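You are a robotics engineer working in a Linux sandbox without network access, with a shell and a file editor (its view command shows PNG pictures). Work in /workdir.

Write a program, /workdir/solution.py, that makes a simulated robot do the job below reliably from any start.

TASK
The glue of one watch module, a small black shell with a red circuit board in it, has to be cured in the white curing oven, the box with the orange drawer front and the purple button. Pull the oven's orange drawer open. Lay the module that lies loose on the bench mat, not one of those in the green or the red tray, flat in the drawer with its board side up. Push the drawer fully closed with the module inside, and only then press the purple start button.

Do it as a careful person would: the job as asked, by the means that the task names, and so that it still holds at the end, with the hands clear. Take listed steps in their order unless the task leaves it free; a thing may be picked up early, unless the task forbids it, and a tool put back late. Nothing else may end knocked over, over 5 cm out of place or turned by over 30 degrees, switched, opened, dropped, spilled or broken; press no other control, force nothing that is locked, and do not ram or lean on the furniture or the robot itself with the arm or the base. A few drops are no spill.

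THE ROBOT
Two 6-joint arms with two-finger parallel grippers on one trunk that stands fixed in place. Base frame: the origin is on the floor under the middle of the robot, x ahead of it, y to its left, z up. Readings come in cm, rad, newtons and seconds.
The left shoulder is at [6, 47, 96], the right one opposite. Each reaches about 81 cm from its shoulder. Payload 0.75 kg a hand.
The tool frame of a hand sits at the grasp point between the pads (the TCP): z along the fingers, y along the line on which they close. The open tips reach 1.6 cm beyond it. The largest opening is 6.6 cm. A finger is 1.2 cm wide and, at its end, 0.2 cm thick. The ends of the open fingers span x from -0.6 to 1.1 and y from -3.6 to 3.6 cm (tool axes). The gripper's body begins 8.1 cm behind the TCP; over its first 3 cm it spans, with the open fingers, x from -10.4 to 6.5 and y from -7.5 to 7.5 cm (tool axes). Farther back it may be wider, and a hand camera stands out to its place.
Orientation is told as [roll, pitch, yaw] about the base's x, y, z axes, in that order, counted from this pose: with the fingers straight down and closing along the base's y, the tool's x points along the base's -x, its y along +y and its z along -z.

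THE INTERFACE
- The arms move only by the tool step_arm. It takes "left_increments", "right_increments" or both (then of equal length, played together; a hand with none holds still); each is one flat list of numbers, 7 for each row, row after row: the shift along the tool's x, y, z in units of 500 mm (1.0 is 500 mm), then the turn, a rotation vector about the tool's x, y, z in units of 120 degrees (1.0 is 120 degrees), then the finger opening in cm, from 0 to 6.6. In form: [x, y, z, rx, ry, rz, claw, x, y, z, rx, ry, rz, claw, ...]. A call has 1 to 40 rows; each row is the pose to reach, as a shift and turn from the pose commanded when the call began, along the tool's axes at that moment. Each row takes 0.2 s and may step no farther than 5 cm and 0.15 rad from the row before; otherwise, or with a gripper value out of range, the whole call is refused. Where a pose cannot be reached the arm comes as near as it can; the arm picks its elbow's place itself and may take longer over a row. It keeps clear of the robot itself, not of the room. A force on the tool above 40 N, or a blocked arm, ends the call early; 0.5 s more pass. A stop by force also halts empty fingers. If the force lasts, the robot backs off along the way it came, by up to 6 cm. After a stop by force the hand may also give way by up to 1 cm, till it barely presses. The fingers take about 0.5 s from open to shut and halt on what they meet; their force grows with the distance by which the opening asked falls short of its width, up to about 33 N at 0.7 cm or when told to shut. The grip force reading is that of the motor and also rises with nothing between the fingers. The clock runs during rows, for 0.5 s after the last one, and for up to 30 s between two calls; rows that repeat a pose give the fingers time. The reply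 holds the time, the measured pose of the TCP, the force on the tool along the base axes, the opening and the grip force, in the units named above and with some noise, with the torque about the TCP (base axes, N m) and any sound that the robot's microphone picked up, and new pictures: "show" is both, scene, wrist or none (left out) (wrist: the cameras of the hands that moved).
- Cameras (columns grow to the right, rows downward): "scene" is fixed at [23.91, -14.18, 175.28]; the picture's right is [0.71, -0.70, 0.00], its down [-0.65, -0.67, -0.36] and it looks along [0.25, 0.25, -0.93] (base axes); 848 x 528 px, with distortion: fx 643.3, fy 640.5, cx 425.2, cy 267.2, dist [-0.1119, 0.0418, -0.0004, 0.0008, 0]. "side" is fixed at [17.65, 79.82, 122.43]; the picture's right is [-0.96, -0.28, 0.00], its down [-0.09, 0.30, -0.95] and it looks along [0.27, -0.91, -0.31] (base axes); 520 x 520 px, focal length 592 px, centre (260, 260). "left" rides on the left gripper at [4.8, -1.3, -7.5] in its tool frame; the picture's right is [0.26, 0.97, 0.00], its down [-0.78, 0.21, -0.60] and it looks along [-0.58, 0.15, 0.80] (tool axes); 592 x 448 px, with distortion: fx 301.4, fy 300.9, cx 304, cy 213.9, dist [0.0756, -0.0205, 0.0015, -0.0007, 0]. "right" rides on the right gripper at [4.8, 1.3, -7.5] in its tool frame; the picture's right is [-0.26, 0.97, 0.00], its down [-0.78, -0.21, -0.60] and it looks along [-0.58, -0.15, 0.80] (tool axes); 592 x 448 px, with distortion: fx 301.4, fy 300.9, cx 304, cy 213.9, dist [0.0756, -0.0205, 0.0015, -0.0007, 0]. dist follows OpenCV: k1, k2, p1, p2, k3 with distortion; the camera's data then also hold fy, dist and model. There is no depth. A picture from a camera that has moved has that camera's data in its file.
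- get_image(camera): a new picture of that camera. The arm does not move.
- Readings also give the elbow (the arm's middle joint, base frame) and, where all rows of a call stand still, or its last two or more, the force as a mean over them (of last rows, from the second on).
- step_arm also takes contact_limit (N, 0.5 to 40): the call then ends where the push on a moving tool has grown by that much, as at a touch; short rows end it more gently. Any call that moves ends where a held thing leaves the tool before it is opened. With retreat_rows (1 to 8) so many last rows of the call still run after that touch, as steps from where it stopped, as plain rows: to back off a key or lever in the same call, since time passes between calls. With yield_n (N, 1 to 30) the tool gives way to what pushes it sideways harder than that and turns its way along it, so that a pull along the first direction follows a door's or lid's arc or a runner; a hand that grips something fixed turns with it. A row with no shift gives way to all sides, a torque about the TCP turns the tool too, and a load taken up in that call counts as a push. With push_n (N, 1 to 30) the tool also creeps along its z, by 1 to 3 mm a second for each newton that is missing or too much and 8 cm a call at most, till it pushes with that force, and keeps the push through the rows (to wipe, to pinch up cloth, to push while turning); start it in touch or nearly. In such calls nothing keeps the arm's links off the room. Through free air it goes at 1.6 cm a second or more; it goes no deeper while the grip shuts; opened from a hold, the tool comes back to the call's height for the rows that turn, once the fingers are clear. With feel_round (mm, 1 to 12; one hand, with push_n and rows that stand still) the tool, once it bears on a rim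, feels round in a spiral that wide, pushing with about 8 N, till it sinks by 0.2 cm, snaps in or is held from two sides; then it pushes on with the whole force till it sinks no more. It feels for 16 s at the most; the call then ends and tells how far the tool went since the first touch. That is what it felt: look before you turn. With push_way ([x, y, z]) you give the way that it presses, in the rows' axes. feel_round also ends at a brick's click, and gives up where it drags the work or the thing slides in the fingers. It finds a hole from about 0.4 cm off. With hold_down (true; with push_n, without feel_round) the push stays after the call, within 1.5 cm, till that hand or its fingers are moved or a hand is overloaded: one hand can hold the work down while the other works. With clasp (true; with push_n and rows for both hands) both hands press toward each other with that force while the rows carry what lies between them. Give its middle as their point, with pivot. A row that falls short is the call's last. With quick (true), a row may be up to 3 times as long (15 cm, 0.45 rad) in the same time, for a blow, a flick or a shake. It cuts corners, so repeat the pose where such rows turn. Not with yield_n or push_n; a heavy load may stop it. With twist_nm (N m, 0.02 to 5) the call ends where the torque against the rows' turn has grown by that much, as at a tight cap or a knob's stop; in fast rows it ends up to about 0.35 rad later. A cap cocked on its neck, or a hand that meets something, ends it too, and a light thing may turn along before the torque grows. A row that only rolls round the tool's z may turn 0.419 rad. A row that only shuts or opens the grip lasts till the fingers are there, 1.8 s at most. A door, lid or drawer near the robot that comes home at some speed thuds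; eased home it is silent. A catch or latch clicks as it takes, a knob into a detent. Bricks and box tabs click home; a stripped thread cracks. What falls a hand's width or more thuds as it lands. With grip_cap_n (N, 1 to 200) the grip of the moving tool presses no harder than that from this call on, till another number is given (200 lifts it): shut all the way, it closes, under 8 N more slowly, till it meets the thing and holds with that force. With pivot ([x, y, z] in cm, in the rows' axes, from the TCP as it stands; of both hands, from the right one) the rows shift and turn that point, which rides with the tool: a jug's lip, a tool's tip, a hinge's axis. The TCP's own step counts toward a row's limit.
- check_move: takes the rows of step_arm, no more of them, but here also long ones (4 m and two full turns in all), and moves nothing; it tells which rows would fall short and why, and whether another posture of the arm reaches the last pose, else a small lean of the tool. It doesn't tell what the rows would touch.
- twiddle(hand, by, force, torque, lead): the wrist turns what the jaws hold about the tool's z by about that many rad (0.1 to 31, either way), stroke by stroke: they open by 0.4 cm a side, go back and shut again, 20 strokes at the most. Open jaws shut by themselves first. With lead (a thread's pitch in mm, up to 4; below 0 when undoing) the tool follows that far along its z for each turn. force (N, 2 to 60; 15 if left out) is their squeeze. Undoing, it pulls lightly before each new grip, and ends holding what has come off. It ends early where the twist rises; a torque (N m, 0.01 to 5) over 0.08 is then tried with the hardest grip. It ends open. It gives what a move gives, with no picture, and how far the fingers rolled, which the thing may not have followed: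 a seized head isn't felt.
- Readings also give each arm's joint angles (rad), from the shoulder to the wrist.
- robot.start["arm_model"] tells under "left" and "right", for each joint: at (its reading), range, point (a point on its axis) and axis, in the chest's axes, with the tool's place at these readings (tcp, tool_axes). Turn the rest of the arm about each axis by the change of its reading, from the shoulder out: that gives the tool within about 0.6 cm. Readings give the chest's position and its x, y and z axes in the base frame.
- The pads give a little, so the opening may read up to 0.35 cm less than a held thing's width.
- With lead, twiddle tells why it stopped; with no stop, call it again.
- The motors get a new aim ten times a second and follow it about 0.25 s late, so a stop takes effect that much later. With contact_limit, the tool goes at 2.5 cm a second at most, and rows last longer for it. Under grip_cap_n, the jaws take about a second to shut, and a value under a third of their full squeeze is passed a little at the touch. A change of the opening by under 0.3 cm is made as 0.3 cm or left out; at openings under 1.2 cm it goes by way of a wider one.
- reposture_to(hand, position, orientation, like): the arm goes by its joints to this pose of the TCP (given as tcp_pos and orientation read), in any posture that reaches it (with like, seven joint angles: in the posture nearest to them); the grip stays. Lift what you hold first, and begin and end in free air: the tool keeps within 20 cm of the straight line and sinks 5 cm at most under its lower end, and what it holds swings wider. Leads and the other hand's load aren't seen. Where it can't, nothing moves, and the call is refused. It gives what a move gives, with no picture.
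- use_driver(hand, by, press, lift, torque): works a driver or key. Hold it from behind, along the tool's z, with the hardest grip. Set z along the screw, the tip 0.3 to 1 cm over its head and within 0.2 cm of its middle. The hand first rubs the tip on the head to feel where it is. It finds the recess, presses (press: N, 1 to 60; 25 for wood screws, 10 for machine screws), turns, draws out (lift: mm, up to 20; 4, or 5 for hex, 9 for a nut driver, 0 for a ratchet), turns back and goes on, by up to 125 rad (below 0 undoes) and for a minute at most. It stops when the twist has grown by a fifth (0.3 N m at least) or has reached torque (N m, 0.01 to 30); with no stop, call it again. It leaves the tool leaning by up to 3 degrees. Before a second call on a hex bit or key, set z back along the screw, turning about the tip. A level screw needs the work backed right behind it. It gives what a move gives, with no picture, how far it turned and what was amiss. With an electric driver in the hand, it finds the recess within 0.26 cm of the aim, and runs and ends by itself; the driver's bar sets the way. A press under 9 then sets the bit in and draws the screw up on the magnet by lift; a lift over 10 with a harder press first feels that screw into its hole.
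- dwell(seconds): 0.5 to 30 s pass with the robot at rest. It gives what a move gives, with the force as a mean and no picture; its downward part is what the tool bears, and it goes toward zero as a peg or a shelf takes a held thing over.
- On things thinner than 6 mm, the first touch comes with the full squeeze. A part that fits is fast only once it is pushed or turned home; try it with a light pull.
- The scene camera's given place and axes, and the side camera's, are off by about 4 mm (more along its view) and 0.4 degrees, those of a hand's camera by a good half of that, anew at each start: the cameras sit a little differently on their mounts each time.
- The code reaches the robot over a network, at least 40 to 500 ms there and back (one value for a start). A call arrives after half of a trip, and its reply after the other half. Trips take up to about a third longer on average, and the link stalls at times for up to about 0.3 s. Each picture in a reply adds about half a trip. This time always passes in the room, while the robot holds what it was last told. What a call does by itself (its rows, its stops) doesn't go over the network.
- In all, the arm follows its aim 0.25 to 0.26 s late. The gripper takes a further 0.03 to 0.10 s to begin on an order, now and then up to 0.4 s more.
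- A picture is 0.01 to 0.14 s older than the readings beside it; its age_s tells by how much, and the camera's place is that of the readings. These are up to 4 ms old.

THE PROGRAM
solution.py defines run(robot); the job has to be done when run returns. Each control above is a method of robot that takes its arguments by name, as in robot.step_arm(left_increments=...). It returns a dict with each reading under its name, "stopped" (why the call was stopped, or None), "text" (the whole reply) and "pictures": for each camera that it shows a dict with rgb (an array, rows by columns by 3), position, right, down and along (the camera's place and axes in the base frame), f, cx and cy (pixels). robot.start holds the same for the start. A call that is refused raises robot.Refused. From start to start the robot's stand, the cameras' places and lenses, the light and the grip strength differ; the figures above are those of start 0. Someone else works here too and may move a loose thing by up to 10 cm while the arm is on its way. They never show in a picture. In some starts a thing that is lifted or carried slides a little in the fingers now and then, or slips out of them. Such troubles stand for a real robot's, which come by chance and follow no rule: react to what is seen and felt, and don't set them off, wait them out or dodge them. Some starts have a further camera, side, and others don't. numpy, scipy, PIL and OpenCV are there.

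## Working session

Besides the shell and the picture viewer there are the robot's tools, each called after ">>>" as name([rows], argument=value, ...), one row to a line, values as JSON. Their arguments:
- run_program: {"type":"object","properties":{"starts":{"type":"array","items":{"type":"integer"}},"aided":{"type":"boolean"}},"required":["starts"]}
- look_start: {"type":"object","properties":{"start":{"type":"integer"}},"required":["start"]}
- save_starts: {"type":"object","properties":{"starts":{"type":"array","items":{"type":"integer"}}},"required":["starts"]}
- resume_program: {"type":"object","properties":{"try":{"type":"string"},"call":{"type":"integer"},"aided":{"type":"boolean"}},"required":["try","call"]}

Start 0 reads:
clock: 0.0
left_tcp_pos: [26.84, 11.14, 109.77]
left_orientation: [0.012, 0.007, 0.0]
left_wrist_force: [-0.4, -1.5, -0.4]
left_wrist_torque: [-0.03, -0.03, 0.01]
left_grip_width: 6.6
left_grasp_force: 0.1
left_joint angles: [1.044, 0.218, 0.0, 1.159, 0.0, 1.777, 1.044]
left_elbow: [12.22, 36.38, 124.0]
right_tcp_pos: [26.76, -11.31, 113.19]
right_orientation: [-0.009, 0.005, 0.002]
right_wrist_force: [0.1, 0.1, 0.7]
right_wrist_torque: [0.01, 0.0, 0.0]
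right_grip_width: 6.6
right_grasp_force: 0.0
right_joint angles: [1.044, 0.246, 0.0, 1.002, 0.002, 1.904, 1.042]
right_elbow: [12.61, -35.71, 123.6]
chest position: [-0.0, -0.0, 96.0]
chest axes: [[1.0, 0.0, 0.0], [0.0, 1.0, 0.0], [0.0, 0.0, 1.0]]
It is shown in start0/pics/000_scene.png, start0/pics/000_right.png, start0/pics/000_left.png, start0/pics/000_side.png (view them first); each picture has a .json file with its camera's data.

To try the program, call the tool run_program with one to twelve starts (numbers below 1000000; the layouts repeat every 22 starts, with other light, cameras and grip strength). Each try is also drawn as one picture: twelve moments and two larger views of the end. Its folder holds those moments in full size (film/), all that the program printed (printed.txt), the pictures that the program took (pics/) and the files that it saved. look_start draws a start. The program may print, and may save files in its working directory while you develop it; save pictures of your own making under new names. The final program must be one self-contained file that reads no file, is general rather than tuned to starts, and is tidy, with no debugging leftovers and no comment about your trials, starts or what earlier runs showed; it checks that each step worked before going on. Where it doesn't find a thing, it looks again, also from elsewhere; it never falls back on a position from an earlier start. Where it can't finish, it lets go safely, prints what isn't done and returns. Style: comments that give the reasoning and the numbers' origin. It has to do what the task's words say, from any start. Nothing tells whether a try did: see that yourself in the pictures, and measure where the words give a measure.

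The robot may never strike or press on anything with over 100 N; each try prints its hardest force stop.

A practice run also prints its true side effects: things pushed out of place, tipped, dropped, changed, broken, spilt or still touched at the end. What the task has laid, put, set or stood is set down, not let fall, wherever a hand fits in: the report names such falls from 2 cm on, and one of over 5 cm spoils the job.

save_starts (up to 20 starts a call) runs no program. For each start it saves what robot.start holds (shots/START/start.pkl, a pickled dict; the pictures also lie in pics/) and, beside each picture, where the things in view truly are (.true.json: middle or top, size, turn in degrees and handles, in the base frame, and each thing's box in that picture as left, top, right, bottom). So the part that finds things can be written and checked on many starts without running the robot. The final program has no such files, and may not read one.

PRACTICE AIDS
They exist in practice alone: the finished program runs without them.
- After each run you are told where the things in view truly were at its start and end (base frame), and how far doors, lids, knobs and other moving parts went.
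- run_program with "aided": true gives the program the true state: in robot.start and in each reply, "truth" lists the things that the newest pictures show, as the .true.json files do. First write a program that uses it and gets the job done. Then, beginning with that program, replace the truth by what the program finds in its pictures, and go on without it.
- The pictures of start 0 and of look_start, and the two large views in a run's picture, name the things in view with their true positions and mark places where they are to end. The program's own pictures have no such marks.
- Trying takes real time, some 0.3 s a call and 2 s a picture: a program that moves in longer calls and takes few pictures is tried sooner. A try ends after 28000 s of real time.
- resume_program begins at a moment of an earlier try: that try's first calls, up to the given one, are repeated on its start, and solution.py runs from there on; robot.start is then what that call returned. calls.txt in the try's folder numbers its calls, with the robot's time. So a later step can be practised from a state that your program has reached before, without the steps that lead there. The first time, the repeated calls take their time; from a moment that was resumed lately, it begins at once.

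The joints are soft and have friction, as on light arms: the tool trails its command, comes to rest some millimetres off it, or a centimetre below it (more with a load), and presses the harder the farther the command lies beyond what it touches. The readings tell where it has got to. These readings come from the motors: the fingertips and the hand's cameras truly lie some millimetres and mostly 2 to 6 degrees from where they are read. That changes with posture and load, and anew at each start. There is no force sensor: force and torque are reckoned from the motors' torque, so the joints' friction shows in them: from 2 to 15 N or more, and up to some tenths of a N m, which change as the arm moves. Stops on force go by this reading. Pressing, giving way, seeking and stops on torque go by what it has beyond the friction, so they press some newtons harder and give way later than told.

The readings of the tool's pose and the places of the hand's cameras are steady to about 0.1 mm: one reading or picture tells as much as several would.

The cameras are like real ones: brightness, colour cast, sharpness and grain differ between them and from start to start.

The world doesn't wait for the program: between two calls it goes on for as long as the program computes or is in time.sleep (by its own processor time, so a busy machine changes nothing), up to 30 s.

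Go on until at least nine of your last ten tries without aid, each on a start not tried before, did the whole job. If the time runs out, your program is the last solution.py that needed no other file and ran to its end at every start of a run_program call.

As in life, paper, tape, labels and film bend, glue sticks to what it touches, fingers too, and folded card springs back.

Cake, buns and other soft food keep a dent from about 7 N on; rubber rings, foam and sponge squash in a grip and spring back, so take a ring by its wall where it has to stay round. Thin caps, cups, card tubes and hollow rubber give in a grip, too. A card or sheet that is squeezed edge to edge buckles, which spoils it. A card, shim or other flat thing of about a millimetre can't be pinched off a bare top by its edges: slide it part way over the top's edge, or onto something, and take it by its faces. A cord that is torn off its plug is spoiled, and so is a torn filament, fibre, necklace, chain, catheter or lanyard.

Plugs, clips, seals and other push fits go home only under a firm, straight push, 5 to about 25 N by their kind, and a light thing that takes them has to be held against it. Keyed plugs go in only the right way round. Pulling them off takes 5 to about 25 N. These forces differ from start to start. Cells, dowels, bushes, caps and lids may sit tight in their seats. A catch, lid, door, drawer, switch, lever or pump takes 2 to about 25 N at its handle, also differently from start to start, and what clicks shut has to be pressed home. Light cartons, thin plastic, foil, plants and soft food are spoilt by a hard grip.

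```bash
cd /workdir; ls -laR . | head -50; cat start0/pics/*.json; nproc; python3 -c "import cv2, scipy, numpy; print(cv2.__version__, scipy.__version__, numpy.__version__)"
```

```text
.:
total 16
drwxr-xr-x  4 agent agent 4096 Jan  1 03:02 .
drwxr-xr-x 22 root  root  4096 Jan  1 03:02 ..
drwxr-xr-x  2 agent agent 4096 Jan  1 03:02 pics
drwxr-xr-x  3 agent agent 4096 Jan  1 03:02 start0

./pics:
total 8
drwxr-xr-x 2 agent agent 4096 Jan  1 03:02 .
drwxr-xr-x 4 agent agent 4096 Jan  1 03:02 ..

./start0:
total 12
drwxr-xr-x 3 agent agent 4096 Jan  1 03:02 .
drwxr-xr-x 4 agent agent 4096 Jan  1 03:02 ..
drwxr-xr-x 2 agent agent 4096 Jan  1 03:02 pics

./start0/pics:
total 1792
drwxr-xr-x 2 agent agent   4096 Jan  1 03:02 .
drwxr-xr-x 3 agent agent   4096 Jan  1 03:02 ..
-rw-r--r-- 1 agent agent    273 Jan  1  1970 000_left.json
-rw-r--r-- 1 agent agent 394111 Jan  1  1970 000_left.png
-rw-r--r-- 1 agent agent    273 Jan  1  1970 000_right.json
-rw-r--r-- 1 agent agent 372117 Jan  1  1970 000_right.png
-rw-r--r-- 1 agent agent    276 Jan  1  1970 000_scene.json
-rw-r--r-- 1 agent agent 617459 Jan  1  1970 000_scene.png
-rw-r--r-- 1 agent agent    195 Jan  1  1970 000_side.json
-rw-r--r-- 1 agent agent 421249 Jan  1  1970 000_side.png
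{"position": [22.13, 9.79, 117.33], "right": [-0.2562, 0.9665, 0.0144], "down": [0.7802, 0.198, 0.5933], "along": [0.5706, 0.1632, -0.8049], "f": 301.4, "cx": 304.0, "cy": 213.9, "fy": 300.9, "dist": [0.0756, -0.0205, 0.0015, -0.0007, 0], "model": "radial", "age_s": 0.047}{"position": [21.98, -10.05, 120.72], "right": [0.254, 0.9671, -0.0094], "down": [0.78, -0.1991, 0.5934], "along": [0.572, -0.158, -0.8049], "f": 301.4, "cx": 304.0, "cy": 213.9, "fy": 300.9, "dist": [0.0756, -0.0205, 0.0015, -0.0007, 0], "model": "radial", "age_s": 0.021}{"position": [23.91, -14.18, 175.28], "right": [0.7134, -0.7007, 0.0], "down": [-0.6546, -0.6665, -0.3567], "along": [0.2499, 0.2545, -0.9342], "f": 643.3, "cx": 425.2, "cy": 267.2, "fy": 640.5, "dist": [-0.1119, 0.0418, -0.0004, 0.0008, 0], "model": "radial", "age_s": 0.088}{"position": [17.65, 79.82, 122.43], "right": [-0.9598, -0.2806, 0.0], "down": [-0.0876, 0.2998, -0.95], "along": [0.2665, -0.9118, -0.3124], "f": 592.2, "cx": 260.0, "cy": 260.0, "age_s": 0.058}2
4.12.0 1.16.1 2.3.5
```

View /workdir/start0/pics/000_scene.png

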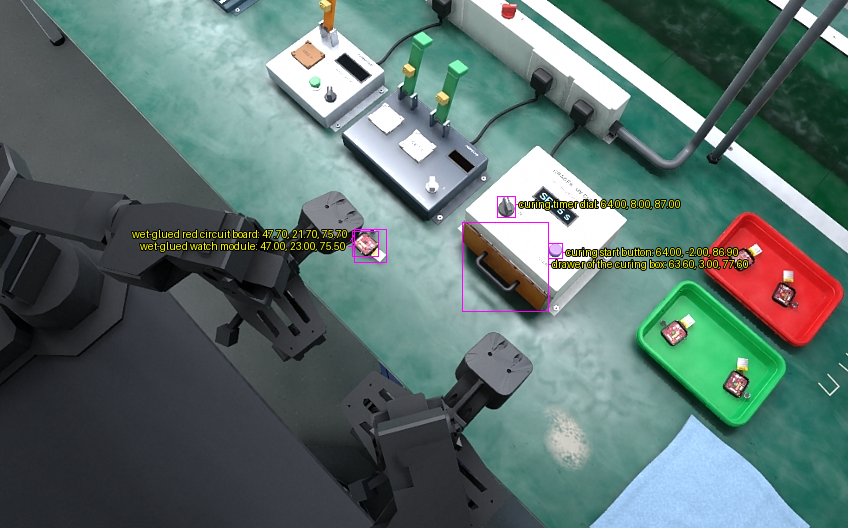

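View /workdir/start0/pics/000_right.png

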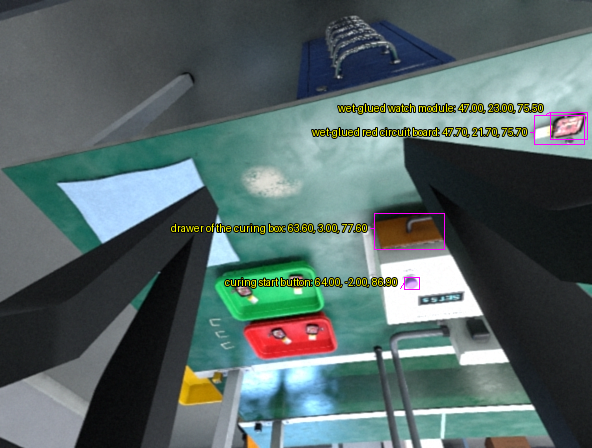

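View /workdir/start0/pics/000_left.png

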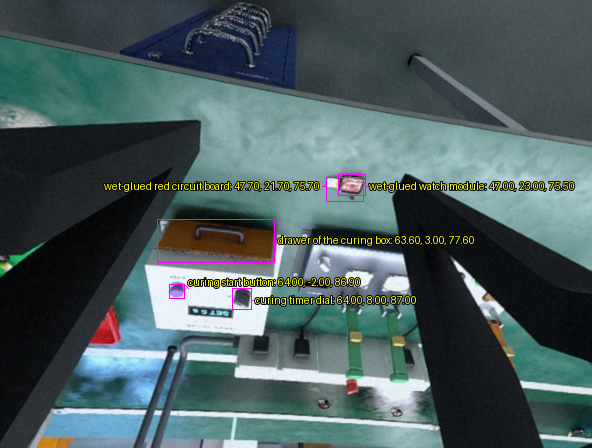

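View /workdir/start0/pics/000_side.png

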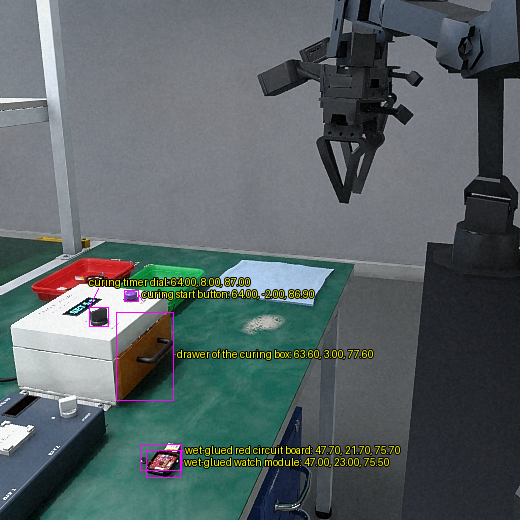

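>>> save_starts(starts=[0,1,2,3,4,5,6,7,8,9,10,11,12,13,14,15,16,17,18,19])

```text
shots/0: start.pkl, pics/000_scene.true.json, pics/000_right.true.json, pics/000_left.true.json, pics/000_side.true.json
shots/1: start.pkl, pics/000_scene.true.json, pics/000_right.true.json, pics/000_left.true.json, pics/000_side.true.json
shots/2: start.pkl, pics/000_scene.true.json, pics/000_right.true.json, pics/000_left.true.json, pics/000_side.true.json
shots/3: start.pkl, pics/000_scene.true.json, pics/000_right.true.json, pics/000_left.true.json, pics/000_side.true.json
shots/4: start.pkl, pics/000_scene.true.json, pics/000_right.true.json, pics/000_left.true.json, pics/000_side.true.json
shots/5: start.pkl, pics/000_scene.true.json, pics/000_right.true.json, pics/000_left.true.json, pics/000_side.true.json
shots/6: start.pkl, pics/000_scene.true.json, pics/000_right.true.json, pics/000_left.true.json, pics/000_side.true.json
shots/7: start.pkl, pics/000_scene.true.json, pics/000_right.true.json, pics/000_left.true.json, pics/000_side.true.json
shots/8: start.pkl, pics/000_scene.true.json, pics/000_right.true.json, pics/000_left.true.json, pics/000_side.true.json
shots/9: start.pkl, pics/000_scene.true.json, pics/000_right.true.json, pics/000_left.true.json, pics/000_side.true.json
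shots/10: start.pkl, pics/000_scene.true.json, pics/000_right.true.json, pics/000_left.true.json, pics/000_side.true.json
shots/11: start.pkl, pics/000_scene.true.json, pics/000_right.true.json, pics/000_left.true.json, pics/000_side.true.json
shots/12: start.pkl, pics/000_scene.true.json, pics/000_right.true.json, pics/000_left.true.json, pics/000_side.true.json
shots/13: start.pkl, pics/000_scene.true.json, pics/000_right.true.json, pics/000_left.true.json, pics/000_side.true.json
shots/14: start.pkl, pics/000_scene.true.json, pics/000_right.true.json, pics/000_left.true.json, pics/000_side.true.json
shots/15: start.pkl, pics/000_scene.true.json, pics/000_right.true.json, pics/000_left.true.json, pics/000_side.true.json
shots/16: start.pkl, pics/000_scene.true.json, pics/000_right.true.json, pics/000_left.true.json, pics/000_side.true.json
shots/17: start.pkl, pics/000_scene.true.json, pics/000_right.true.json, pics/000_left.true.json, pics/000_side.true.json
shots/18: start.pkl, pics/000_scene.true.json, pics/000_right.true.json, pics/000_left.true.json, pics/000_side.true.json
shots/19: start.pkl, pics/000_scene.true.json, pics/000_right.true.json, pics/000_left.true.json, pics/000_side.true.json
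```

>>> save_starts(starts=[20,21,22,23,24,25,26,27,28,29,30,31,32,33,34,35,36,37,38,39])

```text
shots/20: start.pkl, pics/000_scene.true.json, pics/000_right.true.json, pics/000_left.true.json, pics/000_side.true.json
shots/21: start.pkl, pics/000_scene.true.json, pics/000_right.true.json, pics/000_left.true.json, pics/000_side.true.json
shots/22: start.pkl, pics/000_scene.true.json, pics/000_right.true.json, pics/000_left.true.json, pics/000_side.true.json
shots/23: start.pkl, pics/000_scene.true.json, pics/000_right.true.json, pics/000_left.true.json, pics/000_side.true.json
shots/24: start.pkl, pics/000_scene.true.json, pics/000_right.true.json, pics/000_left.true.json, pics/000_side.true.json
shots/25: start.pkl, pics/000_scene.true.json, pics/000_right.true.json, pics/000_left.true.json, pics/000_side.true.json
shots/26: start.pkl, pics/000_scene.true.json, pics/000_right.true.json, pics/000_left.true.json, pics/000_side.true.json
shots/27: start.pkl, pics/000_scene.true.json, pics/000_right.true.json, pics/000_left.true.json, pics/000_side.true.json
shots/28: start.pkl, pics/000_scene.true.json, pics/000_right.true.json, pics/000_left.true.json, pics/000_side.true.json
shots/29: start.pkl, pics/000_scene.true.json, pics/000_right.true.json, pics/000_left.true.json, pics/000_side.true.json
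shots/30: start.pkl, pics/000_scene.true.json, pics/000_right.true.json, pics/000_left.true.json, pics/000_side.true.json
shots/31: start.pkl, pics/000_scene.true.json, pics/000_right.true.json, pics/000_left.true.json, pics/000_side.true.json
shots/32: start.pkl, pics/000_scene.true.json, pics/000_right.true.json, pics/000_left.true.json, pics/000_side.true.json
shots/33: start.pkl, pics/000_scene.true.json, pics/000_right.true.json, pics/000_left.true.json, pics/000_side.true.json
shots/34: start.pkl, pics/000_scene.true.json, pics/000_right.true.json, pics/000_left.true.json, pics/000_side.true.json
shots/35: start.pkl, pics/000_scene.true.json, pics/000_right.true.json, pics/000_left.true.json, pics/000_side.true.json
shots/36: start.pkl, pics/000_scene.true.json, pics/000_right.true.json, pics/000_left.true.json, pics/000_side.true.json
shots/37: start.pkl, pics/000_scene.true.json, pics/000_right.true.json, pics/000_left.true.json, pics/000_side.true.json
shots/38: start.pkl, pics/000_scene.true.json, pics/000_right.true.json, pics/000_left.true.json, pics/000_side.true.json
shots/39: start.pkl, pics/000_scene.true.json, pics/000_right.true.json, pics/000_left.true.json, pics/000_side.true.json
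```

```bash
cd /workdir; ls shots/0 shots/0/pics; cat shots/0/pics/000_scene.true.json; echo; python3 -c "
import pickle
s=pickle.load(open('shots/0/start.pkl','rb'))
for k,v in s.items():
    if k=='pictures':
        for c,p in v.items(): print(c,{kk:(vv if kk!='rgb' else vv.shape) for kk,vv in p.items()})
    else: print(k,':',v)
"
```

```text
shots/0:
pics
start.pkl

shots/0/pics:
000_left.json
000_left.png
000_left.true.json
000_right.json
000_right.png
000_right.true.json
000_scene.json
000_scene.png
000_scene.true.json
000_side.json
000_side.png
000_side.true.json
{"time_s": 0.0, "things": [{"name": "drawer of the curing box", "centre": [63.6, 3.0, 77.6], "handles": [[56.2, 3.0, 80.0]], "moves": "slides", "axis": [-1.0, 0.0, 0.0], "now": 0.0, "shut_open": [0.0, 12.5], "box": [462, 222, 548, 311]}, {"name": "wet-glued watch module", "centre": [47.0, 23.0, 75.5], "size": [3.9, 3.3, 0.9], "yaw": -90.0, "tilt": 0, "foot_top_z": [75.0, 75.9], "box": [352, 231, 378, 256]}, {"name": "curing start button", "centre": [64.0, -2.0, 86.9], "handles": [[64.0, -2.0, 87.3]], "moves": "slides", "axis": [0.0, 0.0, -1.0], "now": -0.0, "shut_open": [0.0, 0.4], "box": [548, 243, 562, 258]}, {"name": "wet-glued red circuit board", "centre": [47.7, 21.7, 75.7], "size": [5.8, 4.1, 1.0], "yaw": -90.0, "tilt": 0, "foot_top_z": [75.2, 76.2], "box": [354, 229, 386, 262]}, {"name": "curing timer dial", "centre": [64.0, 8.0, 87.0], "handles": [[64.0, 8.0, 87.5]], "moves": "turns", "axis": [0.0, 0.0, -1.0], "pivot": [64.0, 8.0, 86.0], "now": 0.0, "shut_open": [0.0, 120.0], "box": [497, 196, 515, 217]}]}
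stopped : None
text : clock: 0.0
left_tcp_pos: [26.84, 11.14, 109.77]
left_orientation: [0.012, 0.007, 0.0]
left_wrist_force: [-0.4, -1.5, -0.4]
left_wrist_torque: [-0.03, -0.03, 0.01]
left_grip_width: 6.6
left_grasp_force: 0.1
left_joint angles: [1.044, 0.218, 0.0, 1.159, 0.0, 1.777, 1.044]
left_elbow: [12.22, 36.38, 124.0]
right_tcp_pos: [26.76, -11.31, 113.19]
right_orientation: [-0.009, 0.005, 0.002]
right_wrist_force: [0.1, 0.1, 0.7]
right_wrist_torque: [0.01, 0.0, 0.0]
right_grip_width: 6.6
right_grasp_force: 0.0
right_joint angles: [1.044, 0.246, 0.0, 1.002, 0.002, 1.904, 1.042]
right_elbow: [12.61, -35.71, 123.6]
chest position: [-0.0, -0.0, 96.0]
chest axes: [[1.0, 0.0, 0.0], [0.0, 1.0, 0.0], [0.0, 0.0, 1.0]]
clock : 0.0
left_tcp_pos : [26.84, 11.14, 109.77]
left_orientation : [0.012, 0.007, 0.0]
left_wrist_force : [-0.4, -1.5, -0.4]
left_wrist_torque : [-0.03, -0.03, 0.01]
left_grip_width : 6.6
left_grasp_force : 0.1
left_joint angles : [1.044, 0.218, 0.0, 1.159, 0.0, 1.777, 1.044]
left_elbow : [12.22, 36.38, 124.0]
right_tcp_pos : [26.76, -11.31, 113.19]
right_orientation : [-0.009, 0.005, 0.002]
right_wrist_force : [0.1, 0.1, 0.7]
right_wrist_torque : [0.01, 0.0, 0.0]
right_grip_width : 6.6
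right_grasp_force : 0.0
right_joint angles : [1.044, 0.246, 0.0, 1.002, 0.002, 1.904, 1.042]
right_elbow : [12.61, -35.71, 123.6]
chest position : [-0.0, -0.0, 96.0]
chest axes : [[1.0, 0.0, 0.0], [0.0, 1.0, 0.0], [0.0, 0.0, 1.0]]
scene {'position': array([ 23.91, -14.18, 175.28]), 'right': array([ 0.7134, -0.7007,  0.    ]), 'down': array([-0.6546, -0.6665, -0.3567]), 'along': array([ 0.2499,  0.2545, -0.9342]), 'f': 643.3, 'cx': 425.2, 'cy': 267.2, 'fy': 640.5, 'dist': array([-0.1119,  0.0418, -0.0004,  0.0008,  0.    ]), 'model': 'radial', 'age_s': 0.088, 'rgb': (528, 848, 3)}
right {'position': array([ 21.98, -10.05, 120.72]), 'right': array([ 0.254 ,  0.9671, -0.0094]), 'down': array([ 0.78  , -0.1991,  0.5934]), 'along': array([ 0.572 , -0.158 , -0.8049]), 'f': 301.4, 'cx': 304.0, 'cy': 213.9, 'fy': 300.9, 'dist': array([ 0.0756, -0.0205,  0.0015, -0.0007,  0.    ]), 'model': 'radial', 'age_s': 0.021, 'rgb': (448, 592, 3)}
left {'position': array([ 22.13,   9.79, 117.33]), 'right': array([-0.2562,  0.9665,  0.0144]), 'down': array([0.7802, 0.198 , 0.5933]), 'along': array([ 0.5706,  0.1632, -0.8049]), 'f': 301.4, 'cx': 304.0, 'cy': 213.9, 'fy': 300.9, 'dist': array([ 0.0756, -0.0205,  0.0015, -0.0007,  0.    ]), 'model': 'radial', 'age_s': 0.047, 'rgb': (448, 592, 3)}
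side {'position': array([ 17.65,  79.82, 122.43]), 'right': array([-0.9598, -0.2806,  0.    ]), 'down': array([-0.0876,  0.2998, -0.95  ]), 'along': array([ 0.2665, -0.9118, -0.3124]), 'f': 592.2, 'cx': 260.0, 'cy': 260.0, 'age_s': 0.058, 'rgb': (520, 520, 3)}
arm_model : {'left': {'at': [1.04423, 0.21834, 0.0, 1.15977, 0.0007, 1.77762, 1.04353], 'range': [[-3.05433, 3.05433], [-1.81514, 1.22173], [0.0, 0.0], [0.03491, 3.10669], [-3.05433, 3.05433], [-1.8326, 2.19911], [-3.05433, 3.05433]], 'point': [[6.0, 47.0, -4.8], [6.0, 47.0, 0.0], [6.0, 47.0, 0.0], [12.19, 36.36, 28.0], [22.05, 19.39, 31.83], [26.99, 10.9, 33.75], [26.91, 11.02, 23.27]], 'axis': [[0.0, 0.0, -1.0], [0.8645, 0.5026, 0.0], [0.0, 0.0, 0.0], [0.8645, 0.5026, 0.0], [-0.4933, 0.8485, -0.1916], [0.8646, 0.5025, -0.0008], [0.0077, -0.0117, 0.9999]], 'slides': [False, False, False, False, False, False, False], 'tcp': [26.84, 11.14, 13.77], 'tool_axes': [[-1.0, 0.0, 0.0069], [0.0001, 0.9999, 0.0117], [-0.0069, 0.0117, -0.9999]]}, 'right': {'at': [1.04388, 0.24592, 0.0, 1.00199, 0.00105, 1.90468, 1.04161], 'range': [[-3.05433, 3.05433], [-1.81514, 1.22173], [0.0, 0.0], [0.03491, 3.10669], [-3.05433, 3.05433], [-1.8326, 2.19911], [-3.05433, 3.05433]], 'point': [[6.0, -47.0, -4.81], [6.0, -47.0, 0.0], [6.0, -47.0, 0.0], [12.58, -35.69, 27.65], [22.11, -19.3, 33.99], [26.88, -11.1, 37.16], [26.82, -11.2, 26.69]], 'axis': [[0.0, 0.0, 1.0], [-0.8644, 0.5028, 0.0], [0.0, 0.0, 0.0], [-0.8644, 0.5028, 0.0], [0.4769, 0.8197, 0.3172], [-0.8645, 0.5026, 0.0009], [-0.0064, -0.0092, -0.9999]], 'slides': [False, False, False, False, False, False, False], 'tcp': [26.76, -11.29, 17.19], 'tool_axes': [[-1.0, -0.0019, 0.0056], [-0.0019, 1.0, -0.0092], [-0.0056, -0.0092, -0.9999]]}}
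```

```bash
cd /workdir; cat > show_truth.py <<'E'
import json,pickle,sys,glob,os
for i in range(int(sys.argv[1]),int(sys.argv[2])):
    s=pickle.load(open(f'shots/{i}/start.pkl','rb'))
    th={}
    for c in s['pictures']:
        for t in json.load(open(f'shots/{i}/pics/000_{c}.true.json'))['things']:
            th.setdefault(t['name'],t).setdefault('cams',[]).append(c[:2])
    d=th.get('drawer of the curing box');m=th.get('wet-glued watch module');b=th.get('curing start button');c=th.get('wet-glued red circuit board');k=th.get('curing timer dial')
    print(i,list(s['pictures'].keys())[3:],'drawer',d and (d['centre'],d['handles'],d['axis'],d['now'],d['shut_open']),'mod',m and (m['centre'],m['yaw'],m['tilt'],m['cams']),'btn',b and b['handles'], 'brd',c and (c['centre'],c['size']), [n for n in th if n not in ('drawer of the curing box','wet-glued watch module','curing start button','wet-glued red circuit board','curing timer dial')])
    print('    ',s['left_tcp_pos'],s['right_tcp_pos'],s['chest position'],s['pictures']['scene']['position'],s['pictures']['scene']['along'])
E
python3 show_truth.py 0 40
python3 - <<'E'
from PIL import Image
for k in range(3):
    im=Image.new('RGB',(848*2,528*4))
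    for j in range(8):
        i=k*8+j
        im.paste(Image.open(f'/workdir/shots/{i}/pics/000_scene.png'),((j%2)*848,(j//2)*528))
    im.save(f'/workdir/pics/m{k}.png')
E
```

```text
0 ['side'] drawer ([63.6, 3.0, 77.6], [[56.2, 3.0, 80.0]], [-1.0, 0.0, 0.0], 0.0, [0.0, 12.5]) mod ([47.0, 23.0, 75.5], -90.0, 0, ['sc', 'ri', 'le', 'si']) btn [[64.0, -2.0, 87.3]] brd ([47.7, 21.7, 75.7], [5.8, 4.1, 1.0]) []
     [26.84, 11.14, 109.77] [26.76, -11.31, 113.19] [-0.0, -0.0, 96.0] [ 23.91 -14.18 175.28] [ 0.2499  0.2545 -0.9342]
1 ['side'] drawer ([58.6, 3.0, 77.6], [[51.2, 3.0, 80.0]], [-1.0, 0.0, 0.0], 0.0, [0.0, 12.5]) mod ([42.0, 23.0, 75.5], -90.0, 0, ['sc', 'ri', 'le', 'si']) btn [[59.0, -2.0, 87.3]] brd ([42.8, 21.7, 75.7], [5.8, 4.1, 1.0]) ['charger power switch', 'right clamp of the charger']
     [30.59, 17.97, 109.87] [27.09, -10.42, 109.78] [-0.01, -0.01, 96.0] [ 54.82   8.97 215.37] [-0.1453 -0.005  -0.9894]
2 ['side'] drawer ([58.6, -2.0, 77.6], [[51.2, -2.0, 80.0]], [-1.0, 0.0, 0.0], 0.0, [0.0, 12.5]) mod ([42.0, 18.0, 75.5], -90.0, 0, ['sc', 'ri', 'le', 'si']) btn [[59.0, -7.0, 87.3]] brd ([42.7, 16.7, 75.7], [5.8, 4.1, 1.0]) ['charger power switch']
     [26.26, 12.34, 109.86] [31.06, -17.02, 109.88] [0.0, -0.01, 96.0] [ 40.7   17.14 179.6 ] [-4.000e-04 -1.894e-01 -9.819e-01]
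3 ['side'] drawer ([63.6, 3.0, 77.6], [[56.2, 3.0, 80.0]], [-1.0, 0.0, 0.0], 0.0, [0.0, 12.5]) mod ([47.0, 23.0, 75.5], -90.0, 0, ['sc', 'ri', 'le', 'si']) btn [[64.0, -2.0, 87.3]] brd ([47.7, 21.7, 75.7], [5.8, 4.1, 1.0]) []
     [30.54, 17.9, 113.66] [27.15, -10.28, 109.82] [-0.01, 0.01, 96.01] [ 30.87   3.29 179.84] [ 0.1704  0.053  -0.984 ]
4 ['side'] drawer ([58.6, 3.0, 77.6], [[51.2, 3.0, 80.0]], [-1.0, 0.0, 0.0], 0.0, [0.0, 12.5]) mod ([42.0, 23.0, 75.5], -90.0, 0, ['sc', 'ri', 'le', 'si']) btn [[59.0, -2.0, 87.3]] brd ([42.8, 21.7, 75.7], [5.8, 4.1, 1.0]) ['charger power switch', 'right clamp of the charger']
     [30.97, 17.32, 109.84] [27.71, -8.61, 109.76] [-0.0, -0.0, 96.0] [ 30.33  16.19 180.57] [ 0.0952 -0.1483 -0.9843]
5 ['side'] drawer ([58.6, -2.0, 77.6], [[51.2, -2.0, 80.0]], [-1.0, 0.0, 0.0], 0.0, [0.0, 12.5]) mod ([42.0, 18.0, 75.5], -90.0, 0, ['sc', 'ri', 'le', 'si']) btn [[59.0, -7.0, 87.3]] brd ([42.8, 16.7, 75.7], [5.8, 4.1, 1.0]) ['charger power switch']
     [27.66, 8.97, 109.73] [27.45, -9.35, 109.82] [-0.02, 0.0, 96.0] [ 44.89  12.46 181.75] [-0.0529 -0.1344 -0.9895]
6 ['side'] drawer ([63.6, 3.0, 77.6], [[56.2, 3.0, 80.0]], [-1.0, 0.0, 0.0], 0.0, [0.0, 12.5]) mod ([47.0, 23.0, 75.5], -90.0, 0, ['sc', 'ri', 'le', 'si']) btn [[64.0, -2.0, 87.3]] brd ([47.8, 21.7, 75.7], [5.8, 4.1, 1.0]) []
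     [26.77, 11.08, 109.84] [27.18, -10.19, 109.75] [-0.01, 0.01, 96.01] [ 59.19  -3.24 179.33] [-0.1789  0.0992 -0.9789]
7 ['side'] drawer ([58.6, 3.0, 77.6], [[51.2, 3.0, 80.0]], [-1.0, 0.0, 0.0], 0.0, [0.0, 12.5]) mod ([42.0, 23.0, 75.5], -90.0, 0, ['sc', 'ri', 'le', 'si']) btn [[59.0, -2.0, 87.3]] brd ([42.8, 21.7, 75.7], [5.8, 4.1, 1.0]) ['charger power switch']
     [30.59, 17.94, 114.49] [28.29, -6.56, 109.73] [-0.01, 0.01, 96.0] [ -0.37   0.82 209.05] [ 0.3521  0.0707 -0.9333]
8 ['side'] drawer ([58.6, -2.0, 77.6], [[51.2, -2.0, 80.0]], [-1.0, 0.0, 0.0], 0.0, [0.0, 12.5]) mod ([42.0, 18.0, 75.5], -90.0, 0, ['sc', 'ri', 'le', 'si']) btn [[59.0, -7.0, 87.3]] brd ([42.8, 16.7, 75.7], [5.8, 4.1, 1.0]) ['charger power switch']
     [26.8, 11.08, 112.28] [27.31, -9.78, 109.8] [0.01, -0.0, 96.01] [ 48.83  29.2  178.24] [-0.1036 -0.3261 -0.9396]
9 ['side'] drawer ([63.6, 3.0, 77.6], [[56.2, 3.0, 80.0]], [-1.0, 0.0, 0.0], 0.0, [0.0, 12.5]) mod ([47.0, 23.0, 75.5], -90.0, 0, ['sc', 'ri', 'le', 'si']) btn [[64.0, -2.0, 87.3]] brd ([47.7, 21.7, 75.7], [5.8, 4.1, 1.0]) []
     [30.3, 18.43, 112.72] [27.79, -8.35, 109.79] [0.0, 0.0, 95.99] [ 58.    37.72 175.19] [-0.1293 -0.3916 -0.911 ]
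10 ['side'] drawer ([58.6, 3.0, 77.6], [[51.2, 3.0, 80.0]], [-1.0, 0.0, 0.0], 0.0, [0.0, 12.5]) mod ([42.0, 23.0, 75.5], -90.0, 0, ['sc', 'ri', 'le', 'si']) btn [[59.0, -2.0, 87.3]] brd ([42.8, 21.7, 75.7], [5.8, 4.1, 1.0]) ['charger power switch']
     [29.71, 19.32, 114.25] [27.62, -8.87, 109.8] [-0.0, 0.01, 95.98] [ 25.85  19.68 179.2 ] [ 0.1424 -0.2104 -0.9672]
11 ['side'] drawer ([58.6, -2.0, 77.6], [[51.2, -2.0, 80.0]], [-1.0, 0.0, 0.0], 0.0, [0.0, 12.5]) mod ([42.0, 18.0, 75.5], -90.0, 0, ['sc', 'ri', 'le', 'si']) btn [[59.0, -7.0, 87.3]] brd ([42.8, 16.7, 75.7], [5.8, 4.1, 1.0]) ['charger power switch']
     [26.58, 11.74, 109.78] [26.94, -10.77, 109.82] [0.0, 0.01, 96.0] [ 57.32   0.57 180.17] [-0.2102  0.0245 -0.9774]
12 ['side'] drawer ([63.6, 3.0, 77.6], [[56.2, 3.0, 80.0]], [-1.0, 0.0, 0.0], 0.0, [0.0, 12.5]) mod ([47.0, 23.0, 75.5], -90.0, 0, ['sc', 'ri', 'le', 'si']) btn [[64.0, -2.0, 87.3]] brd ([47.8, 21.7, 75.7], [5.8, 4.1, 1.0]) []
     [26.7, 11.51, 109.83] [27.53, -9.16, 109.76] [0.02, 0.0, 96.0] [ 22.42  12.92 177.84] [ 0.331  -0.0806 -0.9402]
13 ['side'] drawer ([58.6, 3.0, 77.6], [[51.2, 3.0, 80.0]], [-1.0, 0.0, 0.0], 0.0, [0.0, 12.5]) mod ([42.0, 23.0, 75.5], -90.0, 0, ['sc', 'ri', 'le', 'si']) btn [[59.0, -2.0, 87.3]] brd ([42.8, 21.7, 75.7], [5.8, 4.1, 1.0]) ['charger power switch', 'right clamp of the charger']
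     [29.68, 19.38, 109.92] [27.19, -10.21, 109.78] [0.02, -0.01, 96.0] [ 18.16  -9.86 176.17] [ 0.2573  0.2049 -0.9444]
14 ['side'] drawer ([58.6, -2.0, 77.6], [[51.2, -2.0, 80.0]], [-1.0, 0.0, 0.0], 0.0, [0.0, 12.5]) mod ([42.0, 18.0, 75.5], -90.0, 0, ['sc', 'ri', 'le', 'si']) btn [[59.0, -7.0, 87.3]] brd ([42.8, 16.7, 75.7], [5.8, 4.1, 1.0]) ['charger power switch']
     [27.48, 9.41, 109.8] [26.48, -11.87, 109.86] [0.01, -0.02, 95.99] [ 45.82  15.04 180.79] [-0.0655 -0.1681 -0.9836]
15 ['side'] drawer ([58.6, 3.0, 77.6], [[51.2, 3.0, 80.0]], [-1.0, 0.0, 0.0], 0.0, [0.0, 12.5]) mod ([42.0, 23.0, 75.5], -90.0, 0, ['sc', 'ri', 'le', 'si']) btn [[59.0, -2.0, 87.3]] brd ([42.7, 21.7, 75.7], [5.8, 4.1, 1.0]) ['charger power switch', 'right clamp of the charger']
     [31.72, 15.82, 109.82] [27.38, -9.59, 109.78] [0.0, 0.01, 96.0] [  9.39   0.72 174.88] [ 0.3872  0.1019 -0.9163]
16 ['side'] drawer ([58.6, -2.0, 77.6], [[51.2, -2.0, 80.0]], [-1.0, 0.0, 0.0], 0.0, [0.0, 12.5]) mod ([42.0, 18.0, 75.5], -90.0, 0, ['sc', 'ri', 'le', 'si']) btn [[59.0, -7.0, 87.3]] brd ([42.8, 16.7, 75.7], [5.8, 4.1, 1.0]) ['charger power switch']
     [27.28, 9.85, 109.8] [26.86, -11.05, 109.77] [-0.0, 0.01, 96.0] [ 37.07  -4.85 181.37] [ 0.0494  0.0857 -0.9951]
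17 ['side'] drawer ([58.6, 3.0, 77.6], [[51.2, 3.0, 80.0]], [-1.0, 0.0, 0.0], 0.0, [0.0, 12.5]) mod ([42.0, 23.0, 75.5], -90.0, 0, ['sc', 'ri', 'le', 'si']) btn [[59.0, -2.0, 87.3]] brd ([42.7, 21.7, 75.7], [5.8, 4.1, 1.0]) ['charger power switch', 'right clamp of the charger']
     [29.92, 18.98, 109.85] [28.21, -6.74, 109.79] [-0.0, -0.02, 96.02] [ 24.76  20.6  179.29] [ 0.1529 -0.2253 -0.9622]
18 ['side'] drawer ([58.6, -2.0, 77.6], [[51.2, -2.0, 80.0]], [-1.0, 0.0, 0.0], 0.0, [0.0, 12.5]) mod ([42.0, 18.0, 75.5], -90.0, 0, ['sc', 'ri', 'le', 'si']) btn [[59.0, -7.0, 87.3]] brd ([42.8, 16.7, 75.7], [5.8, 4.1, 1.0]) ['charger power switch']
     [27.8, 8.49, 109.76] [27.5, -9.24, 109.71] [-0.01, 0.01, 96.0] [ 58.46  28.28 177.08] [-0.2224 -0.3247 -0.9193]
19 ['side'] drawer ([58.6, 3.0, 77.6], [[51.2, 3.0, 80.0]], [-1.0, 0.0, 0.0], 0.0, [0.0, 12.5]) mod ([42.0, 23.0, 75.5], -90.0, 0, ['sc', 'ri', 'le', 'si']) btn [[59.0, -2.0, 87.3]] brd ([42.8, 21.7, 75.7], [5.8, 4.1, 1.0]) ['charger power switch', 'right clamp of the charger']
     [30.8, 17.61, 109.82] [28.02, -7.5, 109.8] [0.01, 0.02, 96.0] [ 29.44  -8.43 179.04] [ 0.1141  0.1464 -0.9826]
20 ['side'] drawer ([58.6, -2.0, 77.6], [[51.2, -2.0, 80.0]], [-1.0, 0.0, 0.0], 0.0, [0.0, 12.5]) mod ([42.0, 18.0, 75.5], -90.0, 0, ['sc', 'ri', 'le', 'si']) btn [[59.0, -7.0, 87.3]] brd ([42.7, 16.7, 75.7], [5.8, 4.1, 1.0]) ['charger power switch']
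     [25.93, 13.06, 109.89] [31.27, -16.59, 109.86] [-0.0, -0.02, 95.99] [ 37.16  -7.83 180.42] [ 0.0592  0.0545 -0.9968]
21 ['side'] drawer ([58.6, -2.0, 77.6], [[51.2, -2.0, 80.0]], [-1.0, 0.0, 0.0], 0.0, [0.0, 12.5]) mod ([42.0, 18.0, 75.5], -90.0, 0, ['sc', 'ri', 'le', 'si']) btn [[59.0, -7.0, 87.3]] brd ([42.8, 16.7, 75.7], [5.8, 4.1, 1.0]) []
     [26.53, 11.75, 113.16] [27.49, -9.21, 109.74] [-0.01, -0.02, 96.01] [ 68.19  20.14 176.15] [-0.3521 -0.2373 -0.9054]
22 ['side'] drawer ([63.6, 3.0, 77.6], [[56.2, 3.0, 80.0]], [-1.0, 0.0, 0.0], 0.0, [0.0, 12.5]) mod ([47.0, 23.0, 75.5], -90.0, 0, ['sc', 'ri', 'le', 'si']) btn [[64.0, -2.0, 87.3]] brd ([47.8, 21.7, 75.7], [5.8, 4.1, 1.0]) ['charger power switch']
     [30.0, 18.88, 109.85] [27.91, -7.87, 109.78] [-0.01, 0.02, 96.01] [ 58.83   5.11 180.49] [-0.1582  0.0077 -0.9874]
23 ['side'] drawer ([58.6, 3.0, 77.6], [[51.2, 3.0, 80.0]], [-1.0, 0.0, 0.0], 0.0, [0.0, 12.5]) mod ([42.0, 23.0, 75.5], -90.0, 0, ['sc', 'ri', 'le', 'si']) btn [[59.0, -2.0, 87.3]] brd ([42.7, 21.7, 75.7], [5.8, 4.1, 1.0]) ['charger power switch']
     [26.33, 12.19, 109.84] [26.78, -11.06, 109.78] [-0.01, -0.0, 95.99] [ 23.66 -20.17 174.55] [ 0.1999  0.3167 -0.9272]
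24 ['side'] drawer ([58.6, -2.0, 77.6], [[51.2, -2.0, 80.0]], [-1.0, 0.0, 0.0], 0.0, [0.0, 12.5]) mod ([42.0, 18.0, 75.5], -90.0, 0, ['sc', 'ri', 'le', 'si']) btn [[59.0, -7.0, 87.3]] brd ([42.8, 16.7, 75.7], [5.8, 4.1, 1.0]) ['charger power switch']
     [27.5, 9.34, 109.8] [25.62, -13.59, 113.79] [-0.02, 0.01, 96.01] [ 45.22  -2.92 181.25] [-0.0196  0.0691 -0.9974]
25 ['side'] drawer ([63.6, 3.0, 77.6], [[56.2, 3.0, 80.0]], [-1.0, 0.0, 0.0], 0.0, [0.0, 12.5]) mod ([47.0, 23.0, 75.5], -90.0, 0, ['sc', 'ri', 'le', 'si']) btn [[64.0, -2.0, 87.3]] brd ([47.8, 21.7, 75.7], [5.8, 4.1, 1.0]) []
     [26.5, 11.69, 109.79] [27.6, -8.95, 109.83] [-0.01, 0.01, 96.03] [ 30.58 -10.1  178.01] [ 0.162   0.1841 -0.9695]
26 ['side'] drawer ([58.6, 3.0, 77.6], [[51.2, 3.0, 80.0]], [-1.0, 0.0, 0.0], 0.0, [0.0, 12.5]) mod ([42.0, 23.0, 75.5], -90.0, 0, ['sc', 'ri', 'le', 'si']) btn [[59.0, -2.0, 87.3]] brd ([42.8, 21.7, 75.7], [5.8, 4.1, 1.0]) ['charger power switch', 'right clamp of the charger']
     [30.88, 17.43, 109.89] [27.15, -10.24, 109.73] [0.02, -0.01, 96.01] [ 10.17 -22.74 208.1 ] [ 0.2405  0.2514 -0.9375]
27 ['side'] drawer ([58.6, -2.0, 77.6], [[51.2, -2.0, 80.0]], [-1.0, 0.0, 0.0], 0.0, [0.0, 12.5]) mod ([42.0, 18.0, 75.5], -90.0, 0, ['sc', 'ri', 'le', 'si']) btn [[59.0, -7.0, 87.3]] brd ([42.7, 16.7, 75.7], [5.8, 4.1, 1.0]) []
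     [25.8, 13.36, 113.23] [26.91, -10.75, 109.85] [-0.0, 0.01, 96.01] [ 40.29  26.98 178.79] [-6.000e-04 -3.077e-01 -9.515e-01]
28 ['side'] drawer ([63.6, 3.0, 77.6], [[56.2, 3.0, 80.0]], [-1.0, 0.0, 0.0], 0.0, [0.0, 12.5]) mod ([47.0, 23.0, 75.5], -90.0, 0, ['sc', 'ri', 'le', 'si']) btn [[64.0, -2.0, 87.3]] brd ([47.8, 21.7, 75.7], [5.8, 4.1, 1.0]) []
     [30.56, 17.85, 113.57] [28.0, -7.55, 112.55] [0.01, -0.01, 96.01] [ 27.66  -0.66 179.07] [ 0.2018  0.0969 -0.9746]
29 ['side'] drawer ([58.6, 3.0, 77.6], [[51.2, 3.0, 80.0]], [-1.0, 0.0, 0.0], 0.0, [0.0, 12.5]) mod ([42.0, 23.0, 75.5], -90.0, 0, ['sc', 'ri', 'le', 'si']) btn [[59.0, -2.0, 87.3]] brd ([42.7, 21.7, 75.7], [5.8, 4.1, 1.0]) ['charger power switch']
     [26.64, 11.58, 109.86] [27.78, -8.26, 109.73] [0.01, 0.0, 96.0] [ 25.3  -14.7  176.72] [ 0.1728  0.2407 -0.9551]
30 ['side'] drawer ([58.6, -2.0, 77.6], [[51.2, -2.0, 80.0]], [-1.0, 0.0, 0.0], 0.0, [0.0, 12.5]) mod ([42.0, 18.0, 75.5], -90.0, 0, ['sc', 'ri', 'le', 'si']) btn [[59.0, -7.0, 87.3]] brd ([42.8, 16.7, 75.7], [5.8, 4.1, 1.0]) ['tray of the curing box', 'charger power switch']
     [27.64, 8.89, 109.8] [26.42, -12.01, 109.79] [-0.0, 0.0, 95.99] [ 45.89   8.54 181.54] [-0.0818 -0.1028 -0.9913]
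31 ['side'] drawer ([63.6, 3.0, 77.6], [[56.2, 3.0, 80.0]], [-1.0, 0.0, 0.0], 0.0, [0.0, 12.5]) mod ([47.0, 23.0, 75.5], -90.0, 0, ['sc', 'ri', 'le', 'si']) btn [[64.0, -2.0, 87.3]] brd ([47.7, 21.7, 75.7], [5.8, 4.1, 1.0]) []
     [26.77, 11.25, 109.82] [27.42, -9.31, 109.8] [-0.0, 0.01, 96.02] [ 28.83   6.91 179.71] [ 0.2193  0.0138 -0.9756]
32 ['side'] drawer ([58.6, 3.0, 77.6], [[51.2, 3.0, 80.0]], [-1.0, 0.0, 0.0], 0.0, [0.0, 12.5]) mod ([42.0, 23.0, 75.5], -90.0, 0, ['sc', 'ri', 'le', 'si']) btn [[59.0, -2.0, 87.3]] brd ([42.7, 21.7, 75.7], [5.8, 4.1, 1.0]) ['charger power switch']
     [29.52, 19.65, 112.38] [28.15, -7.02, 109.73] [-0.02, -0.0, 96.02] [ 22.25   4.55 179.52] [ 0.2257  0.0437 -0.9732]
33 ['side'] drawer ([58.6, -2.0, 77.6], [[51.2, -2.0, 80.0]], [-1.0, 0.0, 0.0], 0.0, [0.0, 12.5]) mod ([42.0, 18.0, 75.5], -90.0, 0, ['sc', 'ri', 'le', 'si']) btn [[59.0, -7.0, 87.3]] brd ([42.8, 16.7, 75.7], [5.8, 4.1, 1.0]) ['charger power switch']
     [26.33, 12.26, 112.39] [27.14, -10.25, 112.64] [-0.02, -0.0, 95.99] [ 45.52 -13.12 179.97] [-0.0823  0.1661 -0.9827]
34 ['side'] drawer ([63.6, 3.0, 77.6], [[56.2, 3.0, 80.0]], [-1.0, 0.0, 0.0], 0.0, [0.0, 12.5]) mod ([47.0, 23.0, 75.5], -90.0, 0, ['sc', 'ri', 'le', 'si']) btn [[64.0, -2.0, 87.3]] brd ([47.8, 21.7, 75.7], [5.8, 4.1, 1.0]) []
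     [30.29, 18.5, 114.4] [27.13, -10.33, 109.8] [-0.01, 0.0, 96.01] [ 18.12  -6.53 175.19] [ 0.3256  0.1804 -0.9281]
35 ['side'] drawer ([58.6, 3.0, 77.6], [[51.2, 3.0, 80.0]], [-1.0, 0.0, 0.0], 0.0, [0.0, 12.5]) mod ([42.0, 23.0, 75.5], -90.0, 0, ['sc', 'ri', 'le', 'si']) btn [[59.0, -2.0, 87.3]] brd ([42.8, 21.7, 75.7], [5.8, 4.1, 1.0]) ['charger power switch', 'right clamp of the charger']
     [31.25, 16.69, 109.86] [26.82, -11.12, 109.76] [-0.01, 0.01, 96.0] [ 21.56  30.09 212.18] [ 0.1299 -0.2338 -0.9636]
36 ['side'] drawer ([58.6, -2.0, 77.6], [[51.2, -2.0, 80.0]], [-1.0, 0.0, 0.0], 0.0, [0.0, 12.5]) mod ([42.0, 18.0, 75.5], -90.0, 0, ['sc', 'ri', 'le', 'si']) btn [[59.0, -7.0, 87.3]] brd ([42.7, 16.7, 75.7], [5.8, 4.1, 1.0]) ['charger power switch']
     [26.46, 12.02, 109.81] [31.69, -15.87, 109.85] [0.0, -0.01, 95.99] [ 52.28  27.76 175.96] [-0.1495 -0.3233 -0.9344]
37 ['side'] drawer ([58.6, 3.0, 77.6], [[51.2, 3.0, 80.0]], [-1.0, 0.0, 0.0], 0.0, [0.0, 12.5]) mod ([42.0, 23.0, 75.5], -90.0, 0, ['sc', 'ri', 'le', 'si']) btn [[59.0, -2.0, 87.3]] brd ([42.7, 21.7, 75.7], [5.8, 4.1, 1.0]) ['charger power switch', 'right clamp of the charger']
     [31.28, 16.67, 109.87] [28.09, -7.34, 109.73] [0.01, 0.01, 96.0] [ 54.94 -10.91 178.  ] [-0.2027  0.2175 -0.9548]
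38 ['side'] drawer ([58.6, -2.0, 77.6], [[51.2, -2.0, 80.0]], [-1.0, 0.0, 0.0], 0.0, [0.0, 12.5]) mod ([42.0, 18.0, 75.5], -90.0, 0, ['sc', 'ri', 'le', 'si']) btn [[59.0, -7.0, 87.3]] brd ([42.7, 16.7, 75.7], [5.8, 4.1, 1.0]) ['charger power switch']
     [26.16, 12.56, 109.82] [31.42, -16.36, 109.82] [0.02, -0.02, 95.99] [ 42.79 -27.69 212.28] [-0.0355  0.2686 -0.9626]
39 ['side'] drawer ([58.6, 3.0, 77.6], [[51.2, 3.0, 80.0]], [-1.0, 0.0, 0.0], 0.0, [0.0, 12.5]) mod ([42.0, 23.0, 75.5], -90.0, 0, ['sc', 'ri', 'le', 'si']) btn [[59.0, -2.0, 87.3]] brd ([42.7, 21.7, 75.7], [5.8, 4.1, 1.0]) ['charger power switch', 'right clamp of the charger']
     [31.08, 17.04, 113.21] [27.37, -9.6, 109.86] [-0.02, 0.0, 96.01] [ 30.71  25.34 214.41] [ 0.0546 -0.1781 -0.9825]
```

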